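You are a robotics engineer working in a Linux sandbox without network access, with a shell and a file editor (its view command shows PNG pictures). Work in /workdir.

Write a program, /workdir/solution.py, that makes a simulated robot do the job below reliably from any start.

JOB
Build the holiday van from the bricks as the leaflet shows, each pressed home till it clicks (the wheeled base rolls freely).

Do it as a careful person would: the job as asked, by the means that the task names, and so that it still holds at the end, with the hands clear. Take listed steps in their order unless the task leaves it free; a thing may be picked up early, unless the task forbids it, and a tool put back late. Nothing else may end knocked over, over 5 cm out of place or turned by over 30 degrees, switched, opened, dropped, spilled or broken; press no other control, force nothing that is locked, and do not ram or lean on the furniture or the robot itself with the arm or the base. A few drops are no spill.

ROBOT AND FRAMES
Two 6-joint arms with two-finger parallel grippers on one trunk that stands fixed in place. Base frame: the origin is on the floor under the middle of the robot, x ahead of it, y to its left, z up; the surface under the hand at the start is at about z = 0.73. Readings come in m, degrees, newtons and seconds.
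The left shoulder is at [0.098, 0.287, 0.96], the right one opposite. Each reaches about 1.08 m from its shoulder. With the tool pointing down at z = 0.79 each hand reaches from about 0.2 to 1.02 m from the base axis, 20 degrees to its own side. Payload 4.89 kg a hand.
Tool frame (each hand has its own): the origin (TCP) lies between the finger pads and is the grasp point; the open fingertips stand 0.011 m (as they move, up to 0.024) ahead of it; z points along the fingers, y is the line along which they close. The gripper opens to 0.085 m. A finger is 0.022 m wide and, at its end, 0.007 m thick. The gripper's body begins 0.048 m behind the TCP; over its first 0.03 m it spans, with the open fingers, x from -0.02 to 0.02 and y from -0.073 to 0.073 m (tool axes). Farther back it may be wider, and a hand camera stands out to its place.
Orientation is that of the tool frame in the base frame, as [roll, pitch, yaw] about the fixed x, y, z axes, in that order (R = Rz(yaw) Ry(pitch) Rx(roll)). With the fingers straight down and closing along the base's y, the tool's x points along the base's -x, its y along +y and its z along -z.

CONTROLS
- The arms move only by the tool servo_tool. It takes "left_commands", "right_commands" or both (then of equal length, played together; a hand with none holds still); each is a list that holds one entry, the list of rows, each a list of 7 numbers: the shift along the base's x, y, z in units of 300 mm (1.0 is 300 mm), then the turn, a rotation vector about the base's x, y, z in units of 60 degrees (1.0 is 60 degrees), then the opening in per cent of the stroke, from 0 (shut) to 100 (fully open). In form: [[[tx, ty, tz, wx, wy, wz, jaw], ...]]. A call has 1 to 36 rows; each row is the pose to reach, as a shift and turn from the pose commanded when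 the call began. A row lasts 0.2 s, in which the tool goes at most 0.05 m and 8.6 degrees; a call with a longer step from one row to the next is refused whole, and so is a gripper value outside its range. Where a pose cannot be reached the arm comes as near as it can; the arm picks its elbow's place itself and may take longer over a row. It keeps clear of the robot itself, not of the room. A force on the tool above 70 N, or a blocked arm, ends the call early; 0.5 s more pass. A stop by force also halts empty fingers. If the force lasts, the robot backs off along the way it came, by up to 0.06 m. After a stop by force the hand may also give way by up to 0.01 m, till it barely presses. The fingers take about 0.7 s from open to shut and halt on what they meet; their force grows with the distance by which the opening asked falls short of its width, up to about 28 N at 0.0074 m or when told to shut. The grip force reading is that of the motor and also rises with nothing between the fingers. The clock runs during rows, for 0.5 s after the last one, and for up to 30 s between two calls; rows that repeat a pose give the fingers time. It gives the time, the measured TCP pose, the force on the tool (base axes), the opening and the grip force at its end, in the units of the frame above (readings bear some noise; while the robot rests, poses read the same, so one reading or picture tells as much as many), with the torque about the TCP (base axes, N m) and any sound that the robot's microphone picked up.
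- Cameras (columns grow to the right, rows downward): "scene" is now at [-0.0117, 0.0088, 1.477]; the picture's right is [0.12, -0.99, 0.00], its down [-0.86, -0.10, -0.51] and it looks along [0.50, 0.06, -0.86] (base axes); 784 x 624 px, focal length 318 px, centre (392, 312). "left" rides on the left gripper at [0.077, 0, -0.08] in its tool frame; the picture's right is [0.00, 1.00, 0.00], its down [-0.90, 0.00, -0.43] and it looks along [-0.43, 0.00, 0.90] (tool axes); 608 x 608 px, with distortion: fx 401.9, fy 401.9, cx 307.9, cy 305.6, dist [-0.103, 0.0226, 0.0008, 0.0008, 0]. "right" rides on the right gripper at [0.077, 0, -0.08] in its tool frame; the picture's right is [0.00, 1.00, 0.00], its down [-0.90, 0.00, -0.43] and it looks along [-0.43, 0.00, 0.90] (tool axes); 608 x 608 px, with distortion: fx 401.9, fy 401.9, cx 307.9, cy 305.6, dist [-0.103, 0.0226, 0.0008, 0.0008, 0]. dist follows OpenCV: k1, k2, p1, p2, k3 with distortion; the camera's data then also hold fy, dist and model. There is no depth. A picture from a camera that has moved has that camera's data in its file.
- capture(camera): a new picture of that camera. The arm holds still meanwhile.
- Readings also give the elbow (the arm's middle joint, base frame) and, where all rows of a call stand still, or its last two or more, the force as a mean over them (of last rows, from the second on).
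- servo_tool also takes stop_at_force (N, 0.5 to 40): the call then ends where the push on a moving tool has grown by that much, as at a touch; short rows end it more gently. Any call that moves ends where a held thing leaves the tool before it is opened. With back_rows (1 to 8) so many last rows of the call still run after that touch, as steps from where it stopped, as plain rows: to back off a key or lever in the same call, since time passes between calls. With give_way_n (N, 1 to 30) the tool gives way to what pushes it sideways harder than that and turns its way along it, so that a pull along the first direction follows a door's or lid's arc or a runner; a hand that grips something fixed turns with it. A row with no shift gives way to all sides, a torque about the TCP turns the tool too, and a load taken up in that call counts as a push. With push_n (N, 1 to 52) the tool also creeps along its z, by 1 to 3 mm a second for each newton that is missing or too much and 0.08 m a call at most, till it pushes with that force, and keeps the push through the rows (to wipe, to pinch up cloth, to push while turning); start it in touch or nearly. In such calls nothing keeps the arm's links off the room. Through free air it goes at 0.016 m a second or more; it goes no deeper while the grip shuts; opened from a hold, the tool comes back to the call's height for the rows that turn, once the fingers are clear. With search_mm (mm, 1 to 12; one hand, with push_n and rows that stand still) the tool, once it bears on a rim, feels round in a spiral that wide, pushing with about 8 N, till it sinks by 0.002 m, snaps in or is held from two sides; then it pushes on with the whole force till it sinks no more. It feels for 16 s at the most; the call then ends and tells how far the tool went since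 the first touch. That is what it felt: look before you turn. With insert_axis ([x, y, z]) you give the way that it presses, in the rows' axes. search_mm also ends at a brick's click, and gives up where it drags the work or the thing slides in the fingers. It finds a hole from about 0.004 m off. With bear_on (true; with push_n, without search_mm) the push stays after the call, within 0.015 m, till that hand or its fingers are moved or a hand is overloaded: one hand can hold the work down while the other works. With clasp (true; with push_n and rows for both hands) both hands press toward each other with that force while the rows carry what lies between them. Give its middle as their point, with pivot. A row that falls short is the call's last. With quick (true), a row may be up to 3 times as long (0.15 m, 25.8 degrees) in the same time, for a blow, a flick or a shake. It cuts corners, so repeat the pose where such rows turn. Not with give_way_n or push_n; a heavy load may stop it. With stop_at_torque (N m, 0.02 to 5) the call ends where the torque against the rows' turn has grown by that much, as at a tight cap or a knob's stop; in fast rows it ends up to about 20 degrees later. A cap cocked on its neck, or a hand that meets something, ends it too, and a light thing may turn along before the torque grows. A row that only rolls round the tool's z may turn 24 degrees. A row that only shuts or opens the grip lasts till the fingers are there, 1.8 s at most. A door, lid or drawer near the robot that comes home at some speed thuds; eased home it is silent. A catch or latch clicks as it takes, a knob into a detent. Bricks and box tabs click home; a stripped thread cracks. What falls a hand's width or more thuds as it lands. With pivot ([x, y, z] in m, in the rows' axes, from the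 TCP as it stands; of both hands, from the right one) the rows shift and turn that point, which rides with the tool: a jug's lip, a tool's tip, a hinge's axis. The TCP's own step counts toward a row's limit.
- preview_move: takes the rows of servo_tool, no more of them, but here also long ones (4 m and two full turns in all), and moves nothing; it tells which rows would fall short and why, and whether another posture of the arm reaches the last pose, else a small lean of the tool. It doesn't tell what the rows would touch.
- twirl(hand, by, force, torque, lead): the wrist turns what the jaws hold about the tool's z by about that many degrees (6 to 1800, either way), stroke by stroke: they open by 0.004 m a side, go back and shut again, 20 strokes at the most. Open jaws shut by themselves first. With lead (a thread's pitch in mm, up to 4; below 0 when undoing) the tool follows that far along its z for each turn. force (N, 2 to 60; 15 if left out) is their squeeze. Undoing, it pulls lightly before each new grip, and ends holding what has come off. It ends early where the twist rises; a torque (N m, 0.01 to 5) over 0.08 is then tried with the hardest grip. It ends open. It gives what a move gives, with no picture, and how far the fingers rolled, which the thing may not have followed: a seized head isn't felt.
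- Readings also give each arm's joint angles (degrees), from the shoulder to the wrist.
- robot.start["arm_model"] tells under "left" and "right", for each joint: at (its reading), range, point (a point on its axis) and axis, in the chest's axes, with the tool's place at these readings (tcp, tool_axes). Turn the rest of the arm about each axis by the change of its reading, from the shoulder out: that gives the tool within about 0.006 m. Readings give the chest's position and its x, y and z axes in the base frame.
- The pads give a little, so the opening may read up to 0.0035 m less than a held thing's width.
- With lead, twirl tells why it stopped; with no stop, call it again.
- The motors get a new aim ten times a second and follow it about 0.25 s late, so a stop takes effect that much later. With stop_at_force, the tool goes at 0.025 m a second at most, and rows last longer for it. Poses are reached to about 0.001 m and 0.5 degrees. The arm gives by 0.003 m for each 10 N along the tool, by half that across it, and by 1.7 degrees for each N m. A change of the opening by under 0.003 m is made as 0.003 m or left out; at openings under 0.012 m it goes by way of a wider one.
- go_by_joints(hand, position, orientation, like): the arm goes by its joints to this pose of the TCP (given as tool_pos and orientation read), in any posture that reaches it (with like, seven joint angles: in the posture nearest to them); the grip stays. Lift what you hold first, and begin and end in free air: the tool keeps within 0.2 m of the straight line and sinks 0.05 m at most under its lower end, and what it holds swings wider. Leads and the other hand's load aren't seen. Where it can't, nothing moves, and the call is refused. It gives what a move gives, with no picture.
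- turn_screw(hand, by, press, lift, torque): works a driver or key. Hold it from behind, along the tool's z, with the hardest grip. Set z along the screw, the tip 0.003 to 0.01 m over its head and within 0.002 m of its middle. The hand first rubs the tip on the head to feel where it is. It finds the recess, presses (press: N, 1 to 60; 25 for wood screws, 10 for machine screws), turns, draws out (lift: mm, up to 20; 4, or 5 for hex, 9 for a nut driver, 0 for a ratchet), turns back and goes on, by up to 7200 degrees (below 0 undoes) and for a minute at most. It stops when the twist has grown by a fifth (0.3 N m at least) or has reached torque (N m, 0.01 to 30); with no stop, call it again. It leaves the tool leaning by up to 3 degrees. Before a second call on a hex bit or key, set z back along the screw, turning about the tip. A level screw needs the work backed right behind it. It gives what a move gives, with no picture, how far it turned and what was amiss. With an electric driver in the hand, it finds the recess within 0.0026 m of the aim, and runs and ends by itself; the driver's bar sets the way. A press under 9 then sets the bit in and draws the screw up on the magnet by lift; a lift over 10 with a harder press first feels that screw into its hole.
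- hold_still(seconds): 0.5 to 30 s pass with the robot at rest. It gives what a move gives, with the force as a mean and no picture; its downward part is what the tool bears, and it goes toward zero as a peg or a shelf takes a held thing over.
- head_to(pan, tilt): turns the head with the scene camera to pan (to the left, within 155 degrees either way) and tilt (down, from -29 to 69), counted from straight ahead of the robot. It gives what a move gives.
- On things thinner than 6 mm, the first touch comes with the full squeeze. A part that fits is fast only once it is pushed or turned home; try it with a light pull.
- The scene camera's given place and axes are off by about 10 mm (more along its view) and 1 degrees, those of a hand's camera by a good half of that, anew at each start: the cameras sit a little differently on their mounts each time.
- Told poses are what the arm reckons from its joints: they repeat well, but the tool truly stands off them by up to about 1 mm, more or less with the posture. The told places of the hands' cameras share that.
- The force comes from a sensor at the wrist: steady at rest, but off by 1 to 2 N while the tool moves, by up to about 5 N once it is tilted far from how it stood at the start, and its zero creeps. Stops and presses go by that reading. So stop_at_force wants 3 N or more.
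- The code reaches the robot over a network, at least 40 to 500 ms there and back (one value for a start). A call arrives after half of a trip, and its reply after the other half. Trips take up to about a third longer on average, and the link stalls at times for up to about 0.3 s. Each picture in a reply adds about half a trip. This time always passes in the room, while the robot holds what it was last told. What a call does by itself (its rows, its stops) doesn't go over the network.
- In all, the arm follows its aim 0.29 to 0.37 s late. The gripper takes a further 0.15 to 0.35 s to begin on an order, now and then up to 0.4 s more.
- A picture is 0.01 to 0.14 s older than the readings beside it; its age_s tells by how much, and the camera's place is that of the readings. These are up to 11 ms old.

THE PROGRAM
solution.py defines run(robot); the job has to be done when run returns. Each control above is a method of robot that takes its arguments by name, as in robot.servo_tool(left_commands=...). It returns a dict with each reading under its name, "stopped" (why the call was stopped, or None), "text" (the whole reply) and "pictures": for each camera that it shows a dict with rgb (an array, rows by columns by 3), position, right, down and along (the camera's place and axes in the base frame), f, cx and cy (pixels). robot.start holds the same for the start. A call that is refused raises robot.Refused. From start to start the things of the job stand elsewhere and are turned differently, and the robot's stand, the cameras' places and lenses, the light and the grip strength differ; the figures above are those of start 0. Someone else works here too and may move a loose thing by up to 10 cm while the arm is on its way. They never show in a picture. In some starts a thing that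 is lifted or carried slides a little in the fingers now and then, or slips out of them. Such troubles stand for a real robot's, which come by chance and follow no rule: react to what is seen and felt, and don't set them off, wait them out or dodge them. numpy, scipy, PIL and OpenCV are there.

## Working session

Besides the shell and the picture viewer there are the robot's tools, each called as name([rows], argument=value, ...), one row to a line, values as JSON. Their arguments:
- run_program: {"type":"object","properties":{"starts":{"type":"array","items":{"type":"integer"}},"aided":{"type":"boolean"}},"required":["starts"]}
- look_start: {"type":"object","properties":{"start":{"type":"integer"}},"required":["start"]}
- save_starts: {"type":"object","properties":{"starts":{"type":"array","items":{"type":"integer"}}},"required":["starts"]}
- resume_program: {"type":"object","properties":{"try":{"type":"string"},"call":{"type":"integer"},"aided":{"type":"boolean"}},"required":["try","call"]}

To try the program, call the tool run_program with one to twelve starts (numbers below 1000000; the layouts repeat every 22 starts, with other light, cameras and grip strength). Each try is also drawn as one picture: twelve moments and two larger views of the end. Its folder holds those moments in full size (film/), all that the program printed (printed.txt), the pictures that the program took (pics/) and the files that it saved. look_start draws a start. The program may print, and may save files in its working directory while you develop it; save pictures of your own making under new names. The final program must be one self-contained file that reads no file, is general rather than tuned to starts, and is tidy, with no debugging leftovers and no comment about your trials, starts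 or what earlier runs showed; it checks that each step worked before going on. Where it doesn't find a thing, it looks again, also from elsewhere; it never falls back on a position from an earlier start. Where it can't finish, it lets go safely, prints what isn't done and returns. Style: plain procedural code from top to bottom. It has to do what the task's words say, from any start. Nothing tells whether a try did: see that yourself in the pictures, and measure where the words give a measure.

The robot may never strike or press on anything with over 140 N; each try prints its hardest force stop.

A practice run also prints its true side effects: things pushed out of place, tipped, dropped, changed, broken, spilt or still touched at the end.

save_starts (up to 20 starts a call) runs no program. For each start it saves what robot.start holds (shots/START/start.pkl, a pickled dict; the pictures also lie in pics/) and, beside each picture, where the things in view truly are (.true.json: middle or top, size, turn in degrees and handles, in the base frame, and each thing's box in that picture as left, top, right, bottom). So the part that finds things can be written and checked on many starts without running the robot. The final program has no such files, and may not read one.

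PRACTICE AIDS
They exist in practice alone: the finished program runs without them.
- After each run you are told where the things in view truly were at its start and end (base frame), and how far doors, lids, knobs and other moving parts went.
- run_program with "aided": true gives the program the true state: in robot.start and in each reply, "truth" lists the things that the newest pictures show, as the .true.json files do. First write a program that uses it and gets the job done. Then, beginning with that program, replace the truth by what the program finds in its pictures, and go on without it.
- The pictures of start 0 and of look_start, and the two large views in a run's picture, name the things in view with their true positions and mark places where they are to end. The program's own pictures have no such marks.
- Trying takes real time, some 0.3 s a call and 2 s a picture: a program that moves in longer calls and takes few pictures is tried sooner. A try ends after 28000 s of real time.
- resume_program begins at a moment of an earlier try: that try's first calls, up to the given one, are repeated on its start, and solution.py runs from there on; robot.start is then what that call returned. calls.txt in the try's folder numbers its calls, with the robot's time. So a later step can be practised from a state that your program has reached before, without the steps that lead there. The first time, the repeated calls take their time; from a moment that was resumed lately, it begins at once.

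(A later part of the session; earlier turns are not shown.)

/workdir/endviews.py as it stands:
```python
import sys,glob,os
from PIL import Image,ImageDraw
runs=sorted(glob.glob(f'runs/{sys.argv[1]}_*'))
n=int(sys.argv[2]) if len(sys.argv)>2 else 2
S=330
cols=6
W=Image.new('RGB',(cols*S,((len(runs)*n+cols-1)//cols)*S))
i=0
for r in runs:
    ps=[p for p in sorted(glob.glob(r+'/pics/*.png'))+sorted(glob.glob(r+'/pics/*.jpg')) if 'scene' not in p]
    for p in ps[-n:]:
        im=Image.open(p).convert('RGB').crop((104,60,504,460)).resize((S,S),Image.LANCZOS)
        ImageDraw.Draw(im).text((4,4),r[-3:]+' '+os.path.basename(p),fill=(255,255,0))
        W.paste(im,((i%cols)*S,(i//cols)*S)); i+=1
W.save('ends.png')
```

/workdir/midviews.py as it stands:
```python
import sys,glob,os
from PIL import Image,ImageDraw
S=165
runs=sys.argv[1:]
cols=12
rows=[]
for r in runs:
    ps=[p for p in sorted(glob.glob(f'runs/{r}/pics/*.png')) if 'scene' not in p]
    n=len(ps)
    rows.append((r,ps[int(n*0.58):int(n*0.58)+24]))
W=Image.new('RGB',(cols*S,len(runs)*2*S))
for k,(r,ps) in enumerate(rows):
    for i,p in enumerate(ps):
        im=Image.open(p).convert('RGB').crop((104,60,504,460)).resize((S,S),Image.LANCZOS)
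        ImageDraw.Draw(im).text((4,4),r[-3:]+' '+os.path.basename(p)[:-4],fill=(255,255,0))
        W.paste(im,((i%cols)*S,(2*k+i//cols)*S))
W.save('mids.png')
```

run_program(starts=[242,243,244,245,246,247,248,249,250,251], aided=false)

```text
start 242: the program ran to its end; ended at 917 s after 464 calls; force stops 0; side effects: none; picture: runs/033_start242/film.png
truly, at the start (base frame, m): dark grey wheeled base middle [0.509, 0.111, 0.76], turned -92.0 degrees; blue two-by-four brick middle [0.324, 0.065, 0.754], turned -156.0 degrees; blue two-by-four brick middle [0.417, 0.311, 0.754], turned -177.0 degrees; blue two-by-four brick middle [0.371, 0.44, 0.746], turned 178.0 degrees; blue two-by-four sloped brick middle [0.462, -0.316, 0.754], turned -3.0 degrees; blue two-by-four brick middle [0.487, 0.397, 0.754], turned -71.0 degrees; white one-by-four window frame middle [0.327, 0.269, 0.763], turned 53.0 degrees; white one-by-three window frame middle [0.286, 0.364, 0.763], turned -167.0 degrees; white one-by-three window frame middle [0.314, 0.13, 0.763], turned -3.0 degrees; blue two-by-four brick middle [0.398, -0.172, 0.754], turned 44.0 degrees; white three-by-four building plate middle [0.286, -0.025, 0.747], turned -85.0 degrees; white three-by-four building plate middle [0.481, -0.239, 0.747], turned 159.0 degrees; red two-by-two brick middle [0.312, -0.227, 0.754], turned 103.0 degrees; yellow two-by-two brick middle [0.438, 0.218, 0.754], turned 42.0 degrees; green round brick middle [0.309, -0.361, 0.754], turned 147.0 degrees; van leaflet middle [0.778, 0.078, 0.863], turned -86.0 degrees
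truly, at the end (base frame, m): dark grey wheeled base middle [0.514, 0.114, 0.76], turned -91.0 degrees; blue two-by-four brick middle [0.515, 0.13, 0.786], turned -1.0 degrees; blue two-by-four brick middle [0.515, 0.162, 0.786], turned -1.0 degrees; blue two-by-four brick middle [0.515, 0.162, 0.824], turned -1.0 degrees; blue two-by-four sloped brick middle [0.514, 0.066, 0.786], turned -91.0 degrees; blue two-by-four brick middle [0.514, 0.098, 0.786], turned 179.0 degrees; white one-by-four window frame middle [0.514, 0.09, 0.815], turned -1.0 degrees; white one-by-three window frame middle [0.491, 0.123, 0.814], turned -91.0 degrees; blue two-by-four brick middle [0.515, 0.162, 0.805], turned 179.0 degrees; white three-by-four building plate middle [0.515, 0.154, 0.837], turned -1.0 degrees; white three-by-four building plate middle [0.514, 0.106, 0.837], turned 179.0 degrees; red two-by-two brick middle [0.515, 0.162, 0.85], turned 179.0 degrees; yellow two-by-two brick middle [0.515, 0.13, 0.85], turned 179.0 degrees; green round brick middle [0.514, 0.098, 0.85], turned 89.0 degrees
truly, parts that move: toy wheel turns from 0 (shut) to 360 (open) degrees: -0 at the start, -17.6 to 11.5 on the way, 1.7 at the end
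The van is built.

start 243: the program ran to its end; ended at 859 s after 403 calls; force stops 0; side effects: none; picture: runs/033_start243/film.png
truly, at the start (base frame, m): dark grey wheeled base middle [0.668, 0.135, 0.76], turned 88.0 degrees; blue two-by-four brick middle [0.621, -0.304, 0.754], turned -133.0 degrees; blue two-by-four brick middle [0.598, 0.346, 0.746], turned -178.0 degrees; blue two-by-four brick middle [0.419, 0.165, 0.749], turned 109.0 degrees; blue two-by-four sloped brick middle [0.482, -0.311, 0.754], turned 135.0 degrees; blue two-by-four brick middle [0.582, 0.254, 0.754], turned -37.0 degrees; white one-by-four window frame middle [0.501, -0.089, 0.763], turned -81.0 degrees; white one-by-three window frame middle [0.45, 0.319, 0.763], turned -60.0 degrees; white one-by-three window frame middle [0.467, 0.255, 0.763], turned -151.0 degrees; blue two-by-four brick middle [0.441, 0.001, 0.754], turned -126.0 degrees; white three-by-four building plate middle [0.564, 0.086, 0.747], turned -88.0 degrees; white three-by-four building plate middle [0.638, -0.217, 0.747], turned 38.0 degrees; red two-by-two brick middle [0.476, -0.409, 0.754], turned 55.0 degrees; yellow two-by-two brick middle [0.569, 0.155, 0.754], turned -21.0 degrees; green round brick middle [0.608, -0.429, 0.754], turned -159.0 degrees; toy wheel middle [0.629, 0.185, 0.756], turned to -0.0 degrees (shut 0.0, open 360.0)
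truly, at the end (base frame, m): dark grey wheeled base middle [0.675, 0.135, 0.76], turned 89.0 degrees; blue two-by-four brick middle [0.676, 0.183, 0.805], turned -1.0 degrees; blue two-by-four brick middle [0.676, 0.183, 0.824], turned -1.0 degrees; blue two-by-four brick middle [0.674, 0.119, 0.786], turned -1.0 degrees; blue two-by-four sloped brick middle [0.674, 0.087, 0.786], turned -91.0 degrees; blue two-by-four brick middle [0.675, 0.151, 0.786], turned -1.0 degrees; white one-by-four window frame middle [0.674, 0.111, 0.814], turned -1.0 degrees; white one-by-three window frame middle [0.651, 0.143, 0.814], turned -91.0 degrees; white one-by-three window frame middle [0.699, 0.142, 0.814], turned -92.0 degrees; blue two-by-four brick middle [0.676, 0.183, 0.786], turned -1.0 degrees; white three-by-four building plate middle [0.676, 0.175, 0.837], turned -1.0 degrees; white three-by-four building plate middle [0.675, 0.127, 0.837], turned -1.0 degrees; red two-by-two brick middle [0.676, 0.183, 0.85], turned 179.0 degrees; yellow two-by-two brick middle [0.675, 0.151, 0.85], turned 88.0 degrees; green round brick middle [0.674, 0.119, 0.85], turned -1.0 degrees
truly, parts that move: toy wheel turns from 0 (shut) to 360 (open) degrees: -0 at the start, -10.9 to 12.1 on the way, -7.6 at the end
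The van is built.

start 244: the program ran to its end; ended at 872 s after 436 calls; force stops 0; side effects: none; picture: runs/033_start244/film.png
truly, at the start (base frame, m): dark grey wheeled base middle [0.653, 0.21, 0.76], turned -46.0 degrees; blue two-by-four brick middle [0.58, -0.076, 0.742], turned -45.0 degrees; blue two-by-four brick middle [0.418, 0.291, 0.754], turned 135.0 degrees; blue two-by-four brick middle [0.521, 0.256, 0.754], turned -95.0 degrees; blue two-by-four sloped brick middle [0.965, -0.2, 0.752], turned 24.0 degrees; blue two-by-four brick middle [0.478, 0.328, 0.754], turned -155.0 degrees; white one-by-four window frame middle [0.383, 0.201, 0.763], turned -117.0 degrees; white one-by-three window frame middle [0.497, 0.188, 0.763], turned -77.0 degrees; white one-by-three window frame middle [0.477, 0.072, 0.763], turned 29.0 degrees; blue two-by-four brick middle [0.857, -0.085, 0.754], turned 87.0 degrees; white three-by-four building plate middle [0.555, 0.035, 0.747], turned 29.0 degrees; white three-by-four building plate middle [0.66, -0.114, 0.747], turned 94.0 degrees; red two-by-two brick middle [0.895, -0.271, 0.75], turned -91.0 degrees; yellow two-by-two brick middle [0.426, 0.389, 0.754], turned 168.0 degrees; green round brick middle [0.829, -0.19, 0.754], turned 16.0 degrees; toy wheel middle [0.647, 0.273, 0.756], turned to -0.0 degrees (shut 0.0, open 360.0)
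truly, at the end (base frame, m): dark grey wheeled base middle [0.656, 0.213, 0.76], turned -45.0 degrees; blue two-by-four brick middle [0.623, 0.247, 0.805], turned 45.0 degrees; blue two-by-four brick middle [0.623, 0.247, 0.786], turned -135.0 degrees; blue two-by-four brick middle [0.668, 0.202, 0.786], turned 45.0 degrees; blue two-by-four sloped brick middle [0.69, 0.18, 0.786], turned -45.0 degrees; blue two-by-four brick middle [0.645, 0.225, 0.786], turned 45.0 degrees; white one-by-four window frame middle [0.673, 0.196, 0.815], turned -135.0 degrees; white one-by-three window frame middle [0.634, 0.202, 0.814], turned -45.0 degrees; blue two-by-four brick middle [0.623, 0.247, 0.824], turned -135.0 degrees; white three-by-four building plate middle [0.628, 0.242, 0.837], turned 45.0 degrees; white three-by-four building plate middle [0.662, 0.208, 0.837], turned -135.0 degrees; red two-by-two brick middle [0.622, 0.247, 0.85], turned 45.0 degrees; yellow two-by-two brick middle [0.645, 0.225, 0.85], turned -45.0 degrees; green round brick middle [0.668, 0.202, 0.85], turned -135.0 degrees
truly, parts that move: toy wheel turns from 0 (shut) to 360 (open) degrees: -0 at the start, -18.5 to 21.4 on the way, 12 at the end
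The van is built.

start 245: the program ran to its end; ended at 866 s after 444 calls; force stops 0; side effects: none; picture: runs/033_start245/film.png
truly, at the start (base frame, m): dark grey wheeled base middle [0.667, 0.204, 0.76], turned -45.0 degrees; blue two-by-four brick middle [0.821, 0.008, 0.754], turned -44.0 degrees; blue two-by-four brick middle [0.431, 0.283, 0.754], turned 136.0 degrees; blue two-by-four brick middle [0.511, 0.064, 0.754], turned -11.0 degrees; blue two-by-four sloped brick middle [0.759, -0.022, 0.754], turned 166.0 degrees; blue two-by-four brick middle [0.291, 0.264, 0.747], turned -126.0 degrees; white one-by-four window frame middle [0.383, 0.234, 0.763], turned 3.0 degrees; white one-by-three window frame middle [0.378, 0.32, 0.763], turned -112.0 degrees; white one-by-three window frame middle [0.541, 0.163, 0.763], turned 79.0 degrees; blue two-by-four brick middle [0.913, -0.12, 0.754], turned 144.0 degrees; white three-by-four building plate middle [0.576, -0.005, 0.747], turned 12.0 degrees; white three-by-four building plate middle [0.776, -0.226, 0.747], turned 96.0 degrees; red two-by-two brick middle [0.929, -0.263, 0.748], turned -134.0 degrees; yellow two-by-two brick middle [0.447, 0.339, 0.754], turned -4.0 degrees; green round brick middle [0.826, -0.294, 0.748], turned -21.0 degrees; toy wheel middle [0.604, 0.21, 0.756], turned to -0.0 degrees (shut 0.0, open 360.0)
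truly, at the end (base frame, m): dark grey wheeled base middle [0.661, 0.196, 0.76], turned -48.0 degrees; blue two-by-four brick middle [0.672, 0.184, 0.786], turned -138.0 degrees; blue two-by-four brick middle [0.629, 0.232, 0.786], turned -138.0 degrees; blue two-by-four brick middle [0.65, 0.208, 0.786], turned 42.0 degrees; blue two-by-four sloped brick middle [0.693, 0.161, 0.786], turned -48.0 degrees; blue two-by-four brick middle [0.629, 0.232, 0.824], turned -138.0 degrees; white one-by-four window frame middle [0.677, 0.179, 0.815], turned 42.0 degrees; white one-by-three window frame middle [0.638, 0.186, 0.815], turned -48.0 degrees; blue two-by-four brick middle [0.629, 0.232, 0.805], turned -138.0 degrees; white three-by-four building plate middle [0.634, 0.226, 0.837], turned 42.0 degrees; white three-by-four building plate middle [0.666, 0.19, 0.837], turned 42.0 degrees; red two-by-two brick middle [0.629, 0.232, 0.85], turned 42.0 degrees; yellow two-by-two brick middle [0.65, 0.208, 0.85], turned 132.0 degrees; green round brick middle [0.672, 0.184, 0.85], turned -138.0 degrees
truly, parts that move: toy wheel turns from 0 (shut) to 360 (open) degrees: -0 at the start, -8.5 to 30 on the way, 4.1 at the end
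The van is built.

start 246: the program ran to its end; ended at 873 s after 446 calls; force stops 0; side effects: none; picture: runs/033_start246/film.png
truly, at the start (base frame, m): dark grey wheeled base middle [0.516, 0.122, 0.76], turned -90.0 degrees; blue two-by-four brick middle [0.339, 0.158, 0.754], turned 1.0 degrees; blue two-by-four brick middle [0.368, 0.426, 0.752], turned -64.0 degrees; blue two-by-four brick middle [0.491, 0.228, 0.754], turned 12.0 degrees; blue two-by-four sloped brick middle [0.446, -0.324, 0.754], turned -21.0 degrees; blue two-by-four brick middle [0.317, 0.253, 0.754], turned -8.0 degrees; white one-by-four window frame middle [0.321, 0.334, 0.763], turned 97.0 degrees; white one-by-three window frame middle [0.273, 0.392, 0.76], turned -178.0 degrees; white one-by-three window frame middle [0.269, -0.03, 0.759], turned 170.0 degrees; blue two-by-four brick middle [0.384, -0.239, 0.754], turned -113.0 degrees; white three-by-four building plate middle [0.404, 0.263, 0.747], turned 96.0 degrees; white three-by-four building plate middle [0.338, 0.041, 0.747], turned 62.0 degrees; red two-by-two brick middle [0.459, -0.13, 0.754], turned 11.0 degrees; yellow two-by-two brick middle [0.441, 0.415, 0.754], turned 74.0 degrees; green round brick middle [0.475, -0.247, 0.754], turned -6.0 degrees; toy wheel middle [0.555, 0.073, 0.756], turned to -0.0 degrees (shut 0.0, open 360.0)
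truly, at the end (base frame, m): dark grey wheeled base middle [0.499, 0.129, 0.76], turned -88.0 degrees; blue two-by-four brick middle [0.497, 0.177, 0.786], turned 2.0 degrees; blue two-by-four brick middle [0.497, 0.177, 0.824], turned 2.0 degrees; blue two-by-four brick middle [0.499, 0.145, 0.786], turned -178.0 degrees; blue two-by-four sloped brick middle [0.501, 0.081, 0.786], turned -88.0 degrees; blue two-by-four brick middle [0.5, 0.113, 0.786], turned -178.0 degrees; white one-by-four window frame middle [0.5, 0.105, 0.814], turned 2.0 degrees; white one-by-three window frame middle [0.475, 0.136, 0.814], turned -88.0 degrees; blue two-by-four brick middle [0.497, 0.177, 0.805], turned 2.0 degrees; white three-by-four building plate middle [0.498, 0.169, 0.837], turned -178.0 degrees; white three-by-four building plate middle [0.499, 0.121, 0.837], turned -178.0 degrees; red two-by-two brick middle [0.497, 0.177, 0.85], turned 92.0 degrees; yellow two-by-two brick middle [0.498, 0.145, 0.85], turned -88.0 degrees; green round brick middle [0.5, 0.113, 0.85], turned -178.0 degrees; toy wheel middle [0.457, 0.176, 0.756], turned to -14.5 degrees (shut 0.0, open 360.0)
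truly, parts that move: toy wheel turns from 0 (shut) to 360 (open) degrees: -0 at the start, -32 to 4.5 on the way, -14.5 at the end
The van is built.

start 247: the program ran to its end; ended at 758 s after 388 calls; force stops 0; side effects: none; picture: runs/033_start247/film.png
truly, at the start (base frame, m): dark grey wheeled base middle [0.656, 0.125, 0.76], turned -91.0 degrees; blue two-by-four brick middle [0.606, -0.275, 0.754], turned 170.0 degrees; blue two-by-four brick middle [0.548, 0.349, 0.754], turned 90.0 degrees; blue two-by-four brick middle [0.433, 0.09, 0.754], turned 123.0 degrees; blue two-by-four sloped brick middle [0.488, -0.08, 0.754], turned -4.0 degrees; blue two-by-four brick middle [0.626, 0.392, 0.754], turned 142.0 degrees; white one-by-four window frame middle [0.479, 0.244, 0.763], turned -166.0 degrees; white one-by-three window frame middle [0.447, 0.387, 0.763], turned -61.0 degrees; white one-by-three window frame middle [0.449, 0.009, 0.763], turned 146.0 degrees; blue two-by-four brick middle [0.603, -0.091, 0.754], turned 58.0 degrees; white three-by-four building plate middle [0.478, 0.167, 0.747], turned -172.0 degrees; white three-by-four building plate middle [0.465, -0.328, 0.747], turned -113.0 degrees; red two-by-two brick middle [0.608, -0.211, 0.754], turned -54.0 degrees; yellow two-by-two brick middle [0.547, 0.27, 0.754], turned 90.0 degrees; green round brick middle [0.58, -0.349, 0.754], turned 62.0 degrees; toy wheel middle [0.697, 0.173, 0.756], turned to -0.0 degrees (shut 0.0, open 360.0)
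truly, at the end (base frame, m): dark grey wheeled base middle [0.657, 0.126, 0.76], turned -91.0 degrees; blue two-by-four brick middle [0.657, 0.174, 0.824], turned 179.0 degrees; blue two-by-four brick middle [0.656, 0.11, 0.786], turned -1.0 degrees; blue two-by-four brick middle [0.657, 0.174, 0.786], turned 179.0 degrees; blue two-by-four sloped brick middle [0.656, 0.078, 0.786], turned -91.0 degrees; blue two-by-four brick middle [0.657, 0.174, 0.805], turned -1.0 degrees; white one-by-four window frame middle [0.656, 0.102, 0.814], turned 179.0 degrees; white one-by-three window frame middle [0.633, 0.134, 0.815], turned -91.0 degrees; white one-by-three window frame middle [0.681, 0.133, 0.815], turned -91.0 degrees; blue two-by-four brick middle [0.657, 0.142, 0.786], turned 179.0 degrees; white three-by-four building plate middle [0.657, 0.166, 0.837], turned -1.0 degrees; white three-by-four building plate middle [0.656, 0.118, 0.837], turned 179.0 degrees; red two-by-two brick middle [0.657, 0.174, 0.85], turned -1.0 degrees; yellow two-by-two brick middle [0.657, 0.142, 0.85], turned 179.0 degrees; green round brick middle [0.656, 0.11, 0.85], turned -91.0 degrees
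truly, parts that move: toy wheel turns from 0 (shut) to 360 (open) degrees: -0 at the start, -16.5 to 19.6 on the way, 4 at the end
The van is built.

start 248: the program ran to its end; ended at 1265 s after 631 calls; force stops 0; side effects: none; picture: runs/033_start248/film.png
truly, at the start (base frame, m): dark grey wheeled base middle [0.566, 0.072, 0.76], turned -90.0 degrees; blue two-by-four brick middle [0.5, -0.267, 0.754], turned 137.0 degrees; blue two-by-four brick middle [0.478, 0.33, 0.754], turned 117.0 degrees; blue two-by-four brick middle [0.484, 0.234, 0.754], turned -6.0 degrees; blue two-by-four sloped brick middle [0.536, -0.354, 0.754], turned -80.0 degrees; blue two-by-four brick middle [0.538, 0.298, 0.754], turned 87.0 degrees; white one-by-four window frame middle [0.409, 0.329, 0.763], turned 92.0 degrees; white one-by-three window frame middle [0.338, 0.306, 0.763], turned -179.0 degrees; white one-by-three window frame middle [0.398, 0.025, 0.763], turned -129.0 degrees; blue two-by-four brick middle [0.404, -0.445, 0.748], turned -178.0 degrees; white three-by-four building plate middle [0.464, 0.136, 0.747], turned -88.0 degrees; white three-by-four building plate middle [0.349, -0.232, 0.747], turned 43.0 degrees; red two-by-two brick middle [0.338, -0.056, 0.754], turned 129.0 degrees; yellow two-by-two brick middle [0.336, 0.145, 0.754], turned -97.0 degrees; green round brick middle [0.392, -0.336, 0.754], turned -2.0 degrees; spider plant middle [0.94, 0.636, 1.106], turned -90.0 degrees
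truly, at the end (base frame, m): dark grey wheeled base middle [0.564, 0.072, 0.76], turned -92.0 degrees; blue two-by-four brick middle [0.565, 0.12, 0.805], turned 178.0 degrees; blue two-by-four brick middle [0.563, 0.056, 0.786], turned -2.0 degrees; blue two-by-four brick middle [0.564, 0.088, 0.786], turned -2.0 degrees; blue two-by-four sloped brick middle [0.562, 0.024, 0.786], turned -92.0 degrees; blue two-by-four brick middle [0.565, 0.12, 0.786], turned 178.0 degrees; white one-by-four window frame middle [0.563, 0.048, 0.814], turned -2.0 degrees; white one-by-three window frame middle [0.54, 0.08, 0.814], turned -92.0 degrees; white one-by-three window frame middle [0.588, 0.079, 0.814], turned -92.0 degrees; blue two-by-four brick middle [0.565, 0.12, 0.824], turned 178.0 degrees; white three-by-four building plate middle [0.565, 0.112, 0.837], turned -2.0 degrees; white three-by-four building plate middle [0.563, 0.064, 0.837], turned -2.0 degrees; red two-by-two brick middle [0.565, 0.12, 0.85], turned 178.0 degrees; yellow two-by-two brick middle [0.564, 0.088, 0.85], turned -2.0 degrees; green round brick middle [0.563, 0.056, 0.85], turned 178.0 degrees
truly, parts that move: toy wheel turns from 0 (shut) to 360 (open) degrees: -0 at the start, -4.9 to 31.1 on the way, -3.2 at the end
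The window isn't on yet: it doesn't go onto its studs.
The green slipped out of the fingers.
The van is built.

start 249: the program ran to its end; ended at 1127 s after 520 calls; force stops 0; side effects: none; picture: runs/033_start249/film.png
truly, at the start (base frame, m): dark grey wheeled base middle [0.667, 0.199, 0.76], turned -45.0 degrees; blue two-by-four brick middle [0.824, -0.033, 0.754], turned -141.0 degrees; blue two-by-four brick middle [0.379, 0.309, 0.754], turned 49.0 degrees; blue two-by-four brick middle [0.551, 0.257, 0.754], turned 147.0 degrees; blue two-by-four sloped brick middle [0.632, -0.06, 0.754], turned 98.0 degrees; blue two-by-four brick middle [0.452, 0.369, 0.754], turned 131.0 degrees; white one-by-four window frame middle [0.506, 0.092, 0.763], turned 174.0 degrees; white one-by-three window frame middle [0.362, 0.2, 0.763], turned 174.0 degrees; white one-by-three window frame middle [0.463, 0.286, 0.763], turned -15.0 degrees; blue two-by-four brick middle [0.925, -0.144, 0.754], turned 80.0 degrees; white three-by-four building plate middle [0.55, 0.171, 0.747], turned -43.0 degrees; white three-by-four building plate middle [0.711, -0.151, 0.747], turned -83.0 degrees; red two-by-two brick middle [0.96, -0.24, 0.749], turned 93.0 degrees; yellow two-by-two brick middle [0.579, 0.023, 0.754], turned -39.0 degrees; green round brick middle [0.73, 0.004, 0.754], turned 45.0 degrees; toy wheel middle [0.661, 0.262, 0.756], turned to -0.0 degrees (shut 0.0, open 360.0)
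truly, at the end (base frame, m): dark grey wheeled base middle [0.671, 0.191, 0.76], turned -48.0 degrees; blue two-by-four brick middle [0.639, 0.226, 0.786], turned 42.0 degrees; blue two-by-four brick middle [0.639, 0.226, 0.805], turned -138.0 degrees; blue two-by-four brick middle [0.66, 0.203, 0.786], turned -138.0 degrees; blue two-by-four sloped brick middle [0.704, 0.155, 0.786], turned -48.0 degrees; blue two-by-four brick middle [0.682, 0.179, 0.786], turned 42.0 degrees; white one-by-four window frame middle [0.687, 0.173, 0.815], turned 43.0 degrees; white one-by-three window frame middle [0.648, 0.18, 0.815], turned 132.0 degrees; white one-by-three window frame middle [0.683, 0.213, 0.814], turned -47.0 degrees; blue two-by-four brick middle [0.639, 0.226, 0.824], turned -138.0 degrees; white three-by-four building plate middle [0.644, 0.22, 0.837], turned 42.0 degrees; white three-by-four building plate middle [0.677, 0.185, 0.837], turned -137.0 degrees; red two-by-two brick middle [0.639, 0.226, 0.85], turned -138.0 degrees; yellow two-by-two brick middle [0.66, 0.203, 0.85], turned 132.0 degrees; green round brick middle [0.682, 0.179, 0.85], turned -138.0 degrees
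truly, parts that move: toy wheel turns from 0 (shut) to 360 (open) degrees: -0 at the start, -15.4 to 57 on the way, 25.3 at the end
The van is built.

start 250: the program ran to its end; ended at 834 s after 440 calls; force stops 0; side effects: none; picture: runs/033_start250/film.png
truly, at the start (base frame, m): dark grey wheeled base middle [0.561, 0.081, 0.76], turned -91.0 degrees; blue two-by-four brick middle [0.371, -0.082, 0.754], turned 21.0 degrees; blue two-by-four brick middle [0.327, 0.311, 0.753], turned -36.0 degrees; blue two-by-four brick middle [0.537, 0.28, 0.754], turned -33.0 degrees; blue two-by-four sloped brick middle [0.511, -0.368, 0.754], turned 71.0 degrees; blue two-by-four brick middle [0.521, 0.361, 0.754], turned -162.0 degrees; white one-by-four window frame middle [0.319, 0.231, 0.76], turned 149.0 degrees; white one-by-three window frame middle [0.394, 0.353, 0.763], turned 72.0 degrees; white one-by-three window frame middle [0.318, -0.002, 0.76], turned -14.0 degrees; blue two-by-four brick middle [0.34, -0.352, 0.754], turned -157.0 degrees; white three-by-four building plate middle [0.459, 0.146, 0.747], turned -89.0 degrees; white three-by-four building plate middle [0.38, -0.203, 0.747], turned -45.0 degrees; red two-by-two brick middle [0.537, -0.115, 0.754], turned 56.0 degrees; yellow two-by-two brick middle [0.441, 0.289, 0.754], turned 39.0 degrees; green round brick middle [0.505, -0.263, 0.754], turned -43.0 degrees; toy wheel middle [0.601, 0.13, 0.756], turned to -0.0 degrees (shut 0.0, open 360.0)
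truly, at the end (base frame, m): dark grey wheeled base middle [0.559, 0.088, 0.76], turned -95.0 degrees; blue two-by-four brick middle [0.563, 0.136, 0.786], turned 175.0 degrees; blue two-by-four brick middle [0.563, 0.136, 0.824], turned -5.0 degrees; blue two-by-four brick middle [0.561, 0.104, 0.786], turned -5.0 degrees; blue two-by-four sloped brick middle [0.555, 0.04, 0.786], turned -95.0 degrees; blue two-by-four brick middle [0.558, 0.072, 0.786], turned 175.0 degrees; white one-by-four window frame middle [0.557, 0.064, 0.814], turned 175.0 degrees; white one-by-three window frame middle [0.584, 0.094, 0.814], turned 85.0 degrees; white one-by-three window frame middle [0.536, 0.098, 0.814], turned -95.0 degrees; blue two-by-four brick middle [0.563, 0.136, 0.805], turned -5.0 degrees; white three-by-four building plate middle [0.563, 0.128, 0.837], turned -5.0 degrees; white three-by-four building plate middle [0.559, 0.08, 0.837], turned 175.0 degrees; red two-by-two brick middle [0.563, 0.136, 0.85], turned 175.0 degrees; yellow two-by-two brick middle [0.561, 0.104, 0.85], turned 85.0 degrees; green round brick middle [0.558, 0.072, 0.85], turned 175.0 degrees
truly, parts that move: toy wheel turns from 0 (shut) to 360 (open) degrees: -0 at the start, -24.6 to 24.8 on the way, -18.8 at the end
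The van is built.

start 251: the program ran to its end; ended at 861 s after 406 calls; force stops 0; side effects: none; picture: runs/033_start251/film.png
truly, at the start (base frame, m): dark grey wheeled base middle [0.566, 0.122, 0.76], turned -90.0 degrees; blue two-by-four brick middle [0.535, -0.086, 0.754], turned 28.0 degrees; blue two-by-four brick middle [0.317, 0.145, 0.747], turned -86.0 degrees; blue two-by-four brick middle [0.533, 0.253, 0.754], turned 93.0 degrees; blue two-by-four sloped brick middle [0.392, -0.133, 0.754], turned 97.0 degrees; blue two-by-four brick middle [0.538, 0.348, 0.754], turned 87.0 degrees; white one-by-four window frame middle [0.428, 0.339, 0.763], turned 170.0 degrees; white one-by-three window frame middle [0.358, 0.408, 0.763], turned -119.0 degrees; white one-by-three window frame middle [0.401, 0.155, 0.763], turned 112.0 degrees; blue two-by-four brick middle [0.345, -0.21, 0.754], turned -8.0 degrees; white three-by-four building plate middle [0.464, 0.186, 0.747], turned -88.0 degrees; white three-by-four building plate middle [0.342, -0.006, 0.747], turned 126.0 degrees; red two-by-two brick middle [0.426, -0.347, 0.754], turned -75.0 degrees; yellow two-by-two brick middle [0.474, 0.39, 0.754], turned -99.0 degrees; green round brick middle [0.436, -0.226, 0.754], turned -93.0 degrees; toy wheel middle [0.606, 0.171, 0.756], turned to -0.0 degrees (shut 0.0, open 360.0)
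truly, at the end (base frame, m): dark grey wheeled base middle [0.557, 0.118, 0.76], turned -95.0 degrees; blue two-by-four brick middle [0.561, 0.166, 0.786], turned 175.0 degrees; blue two-by-four brick middle [0.561, 0.166, 0.824], turned -5.0 degrees; blue two-by-four brick middle [0.558, 0.134, 0.786], turned 175.0 degrees; blue two-by-four sloped brick middle [0.553, 0.071, 0.786], turned -95.0 degrees; blue two-by-four brick middle [0.556, 0.103, 0.786], turned -5.0 degrees; white one-by-four window frame middle [0.555, 0.095, 0.815], turned -5.0 degrees; white one-by-three window frame middle [0.534, 0.128, 0.815], turned -95.0 degrees; blue two-by-four brick middle [0.561, 0.166, 0.805], turned -5.0 degrees; white three-by-four building plate middle [0.56, 0.158, 0.837], turned -5.0 degrees; white three-by-four building plate middle [0.557, 0.111, 0.837], turned -5.0 degrees; red two-by-two brick middle [0.561, 0.166, 0.85], turned -5.0 degrees; yellow two-by-two brick middle [0.559, 0.134, 0.85], turned 85.0 degrees; green round brick middle [0.556, 0.103, 0.85], turned -5.0 degrees
truly, parts that move: toy wheel turns from 0 (shut) to 360 (open) degrees: -0 at the start, -28.1 to 40.4 on the way, 31.2 at the end
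The green slipped out of the fingers.
The van is built.
```

```bash
cd /workdir && python endviews.py 033 1 && python midviews.py 033_start242 033_start244 033_start245 033_start246 033_start251; md5sum solution.py runs/033_start251/solution.py runs/032_start230/solution.py
```

```text
237b0157f48e16972df6f6cd362e89ac  solution.py
237b0157f48e16972df6f6cd362e89ac  runs/033_start251/solution.py
237b0157f48e16972df6f6cd362e89ac  runs/032_start230/solution.py
```

View /workdir/mids.png

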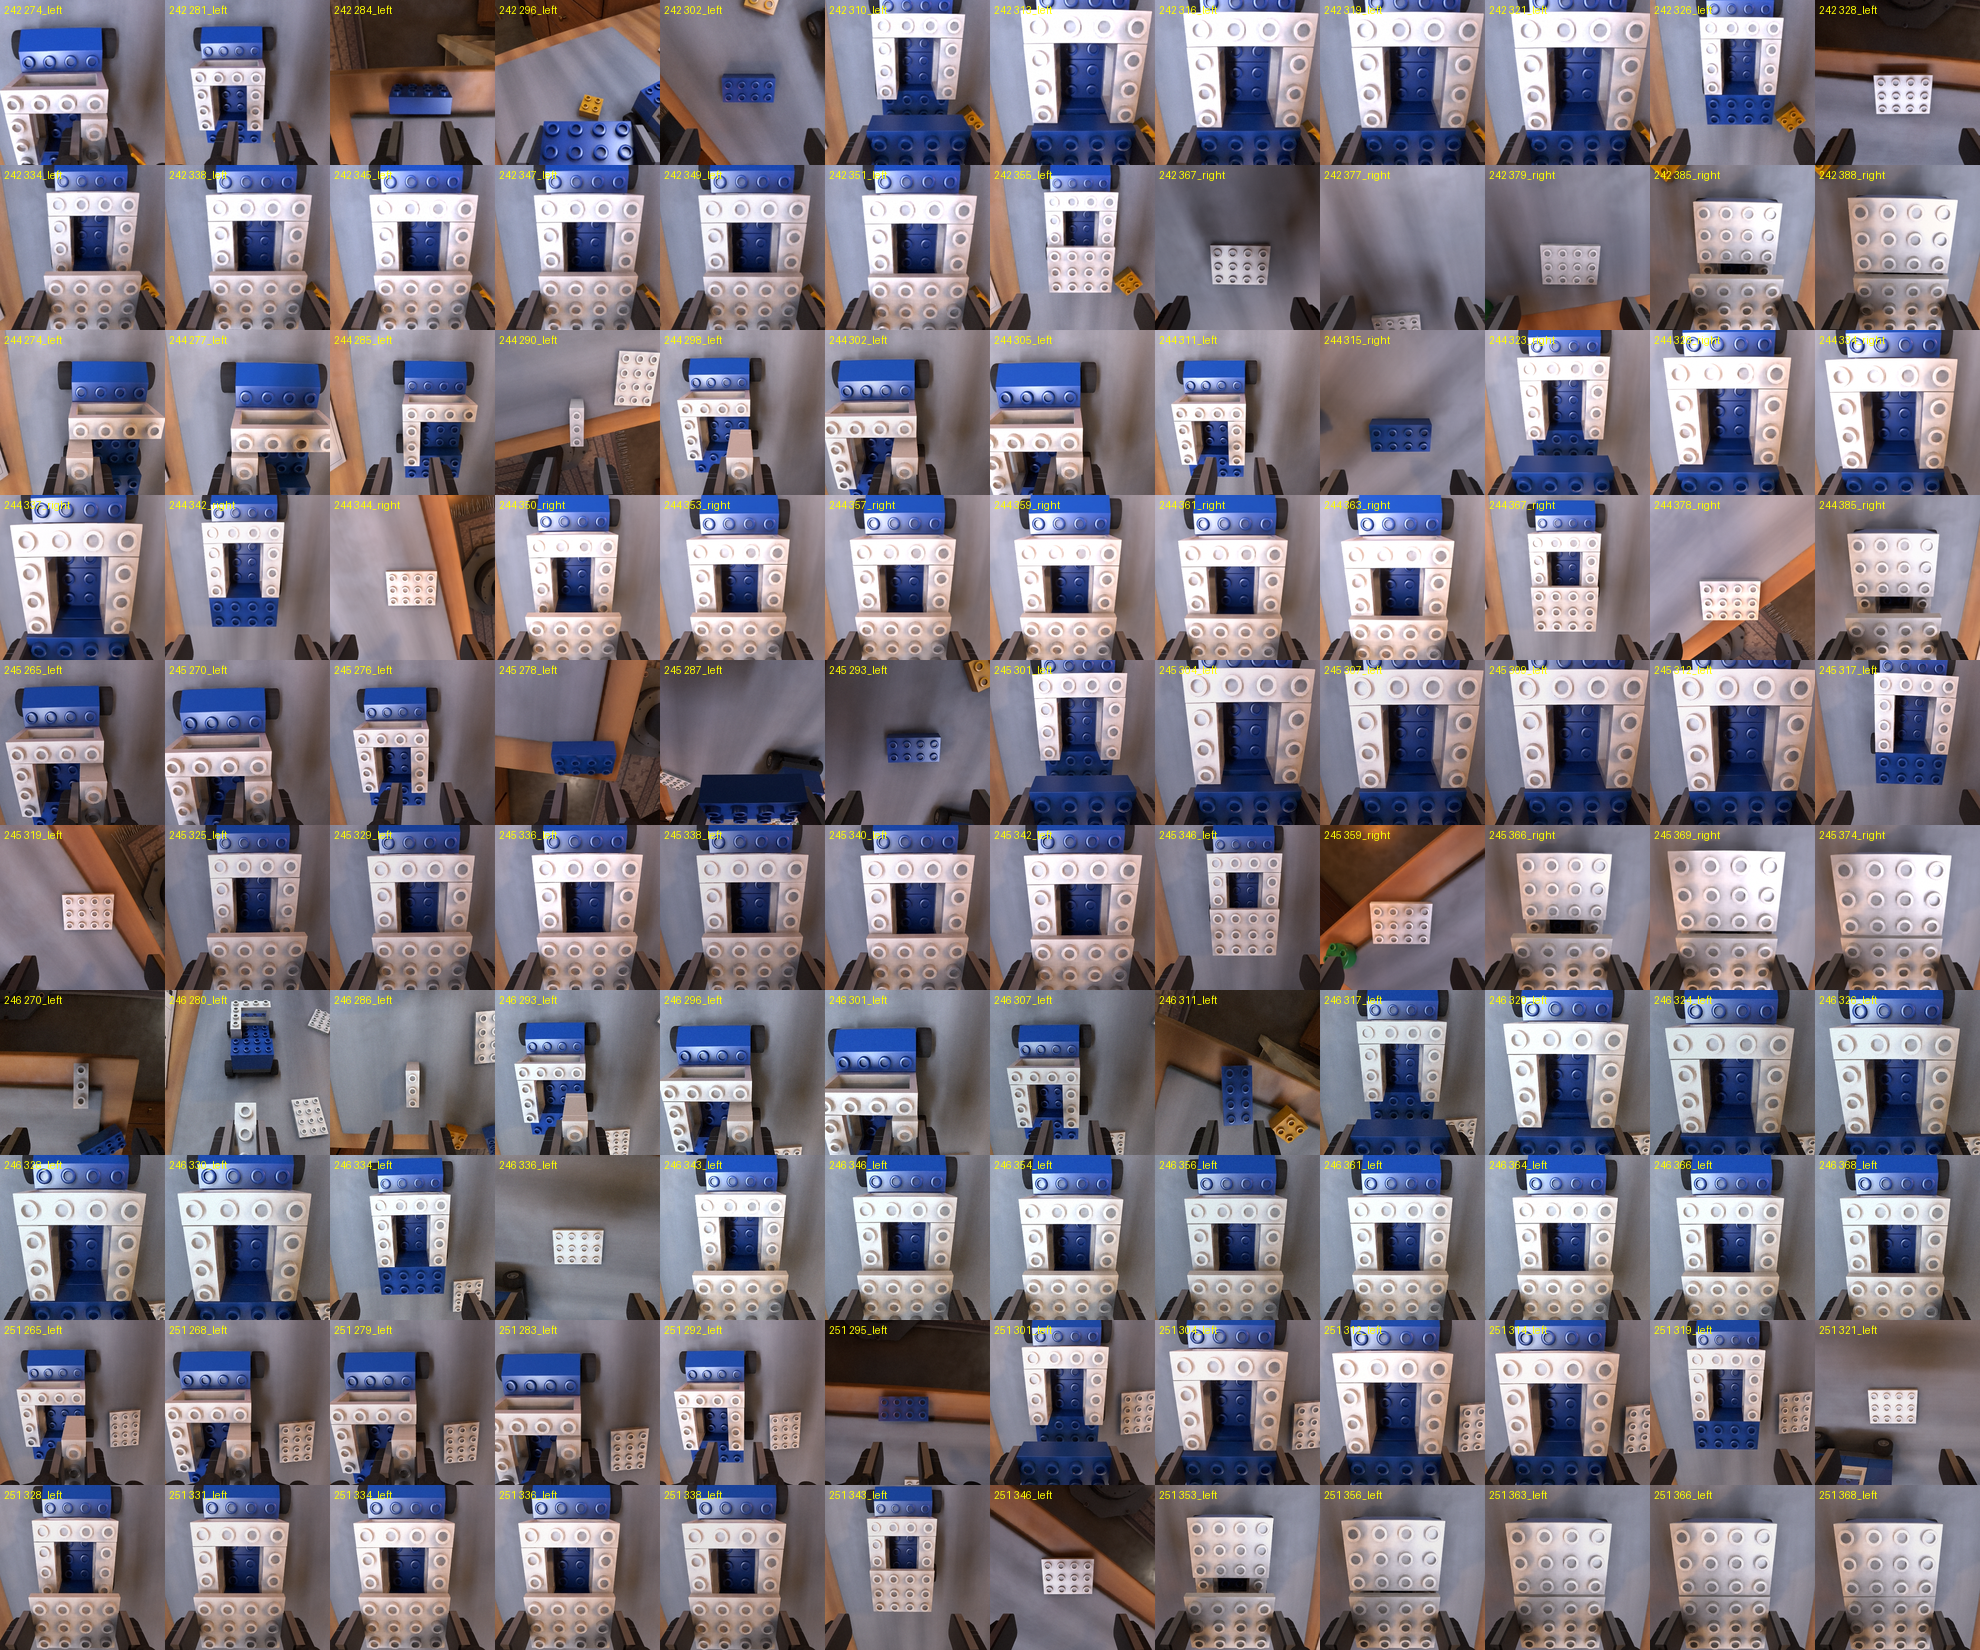

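View /workdir/ends.png

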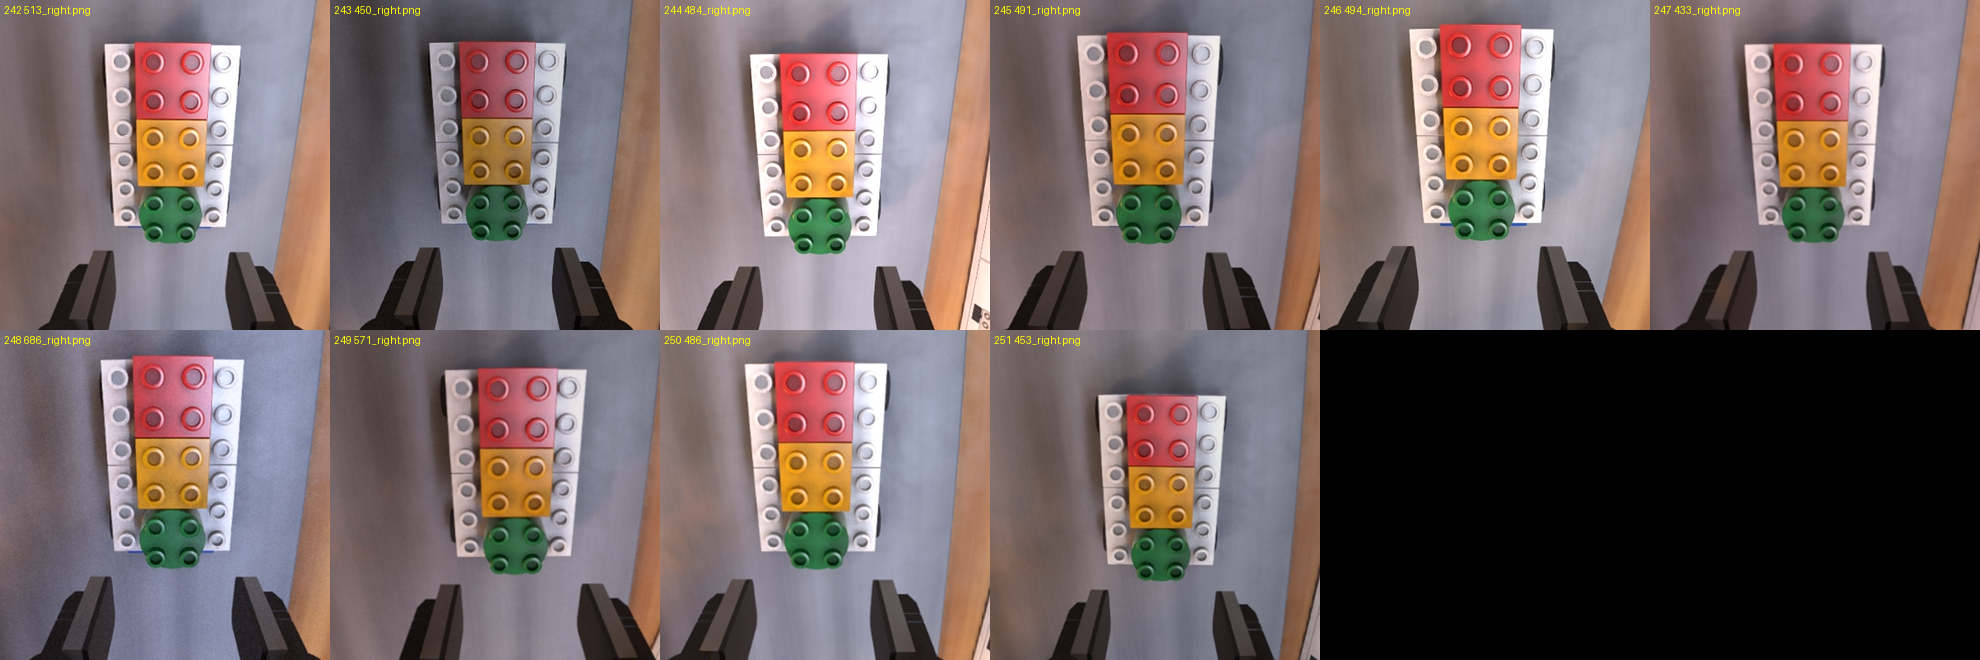

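View /workdir/runs/033_start248/film.png

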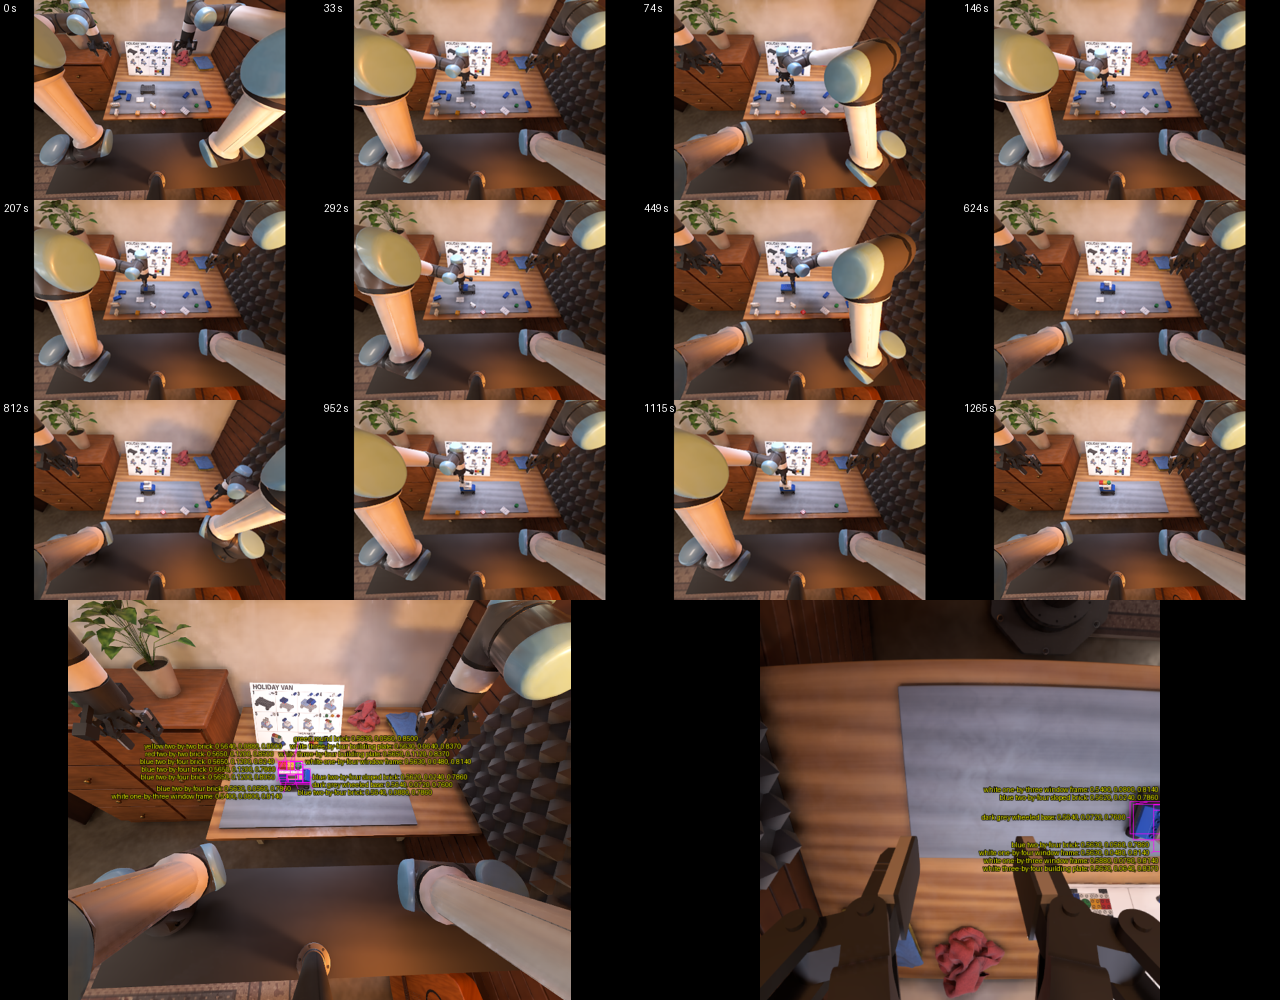

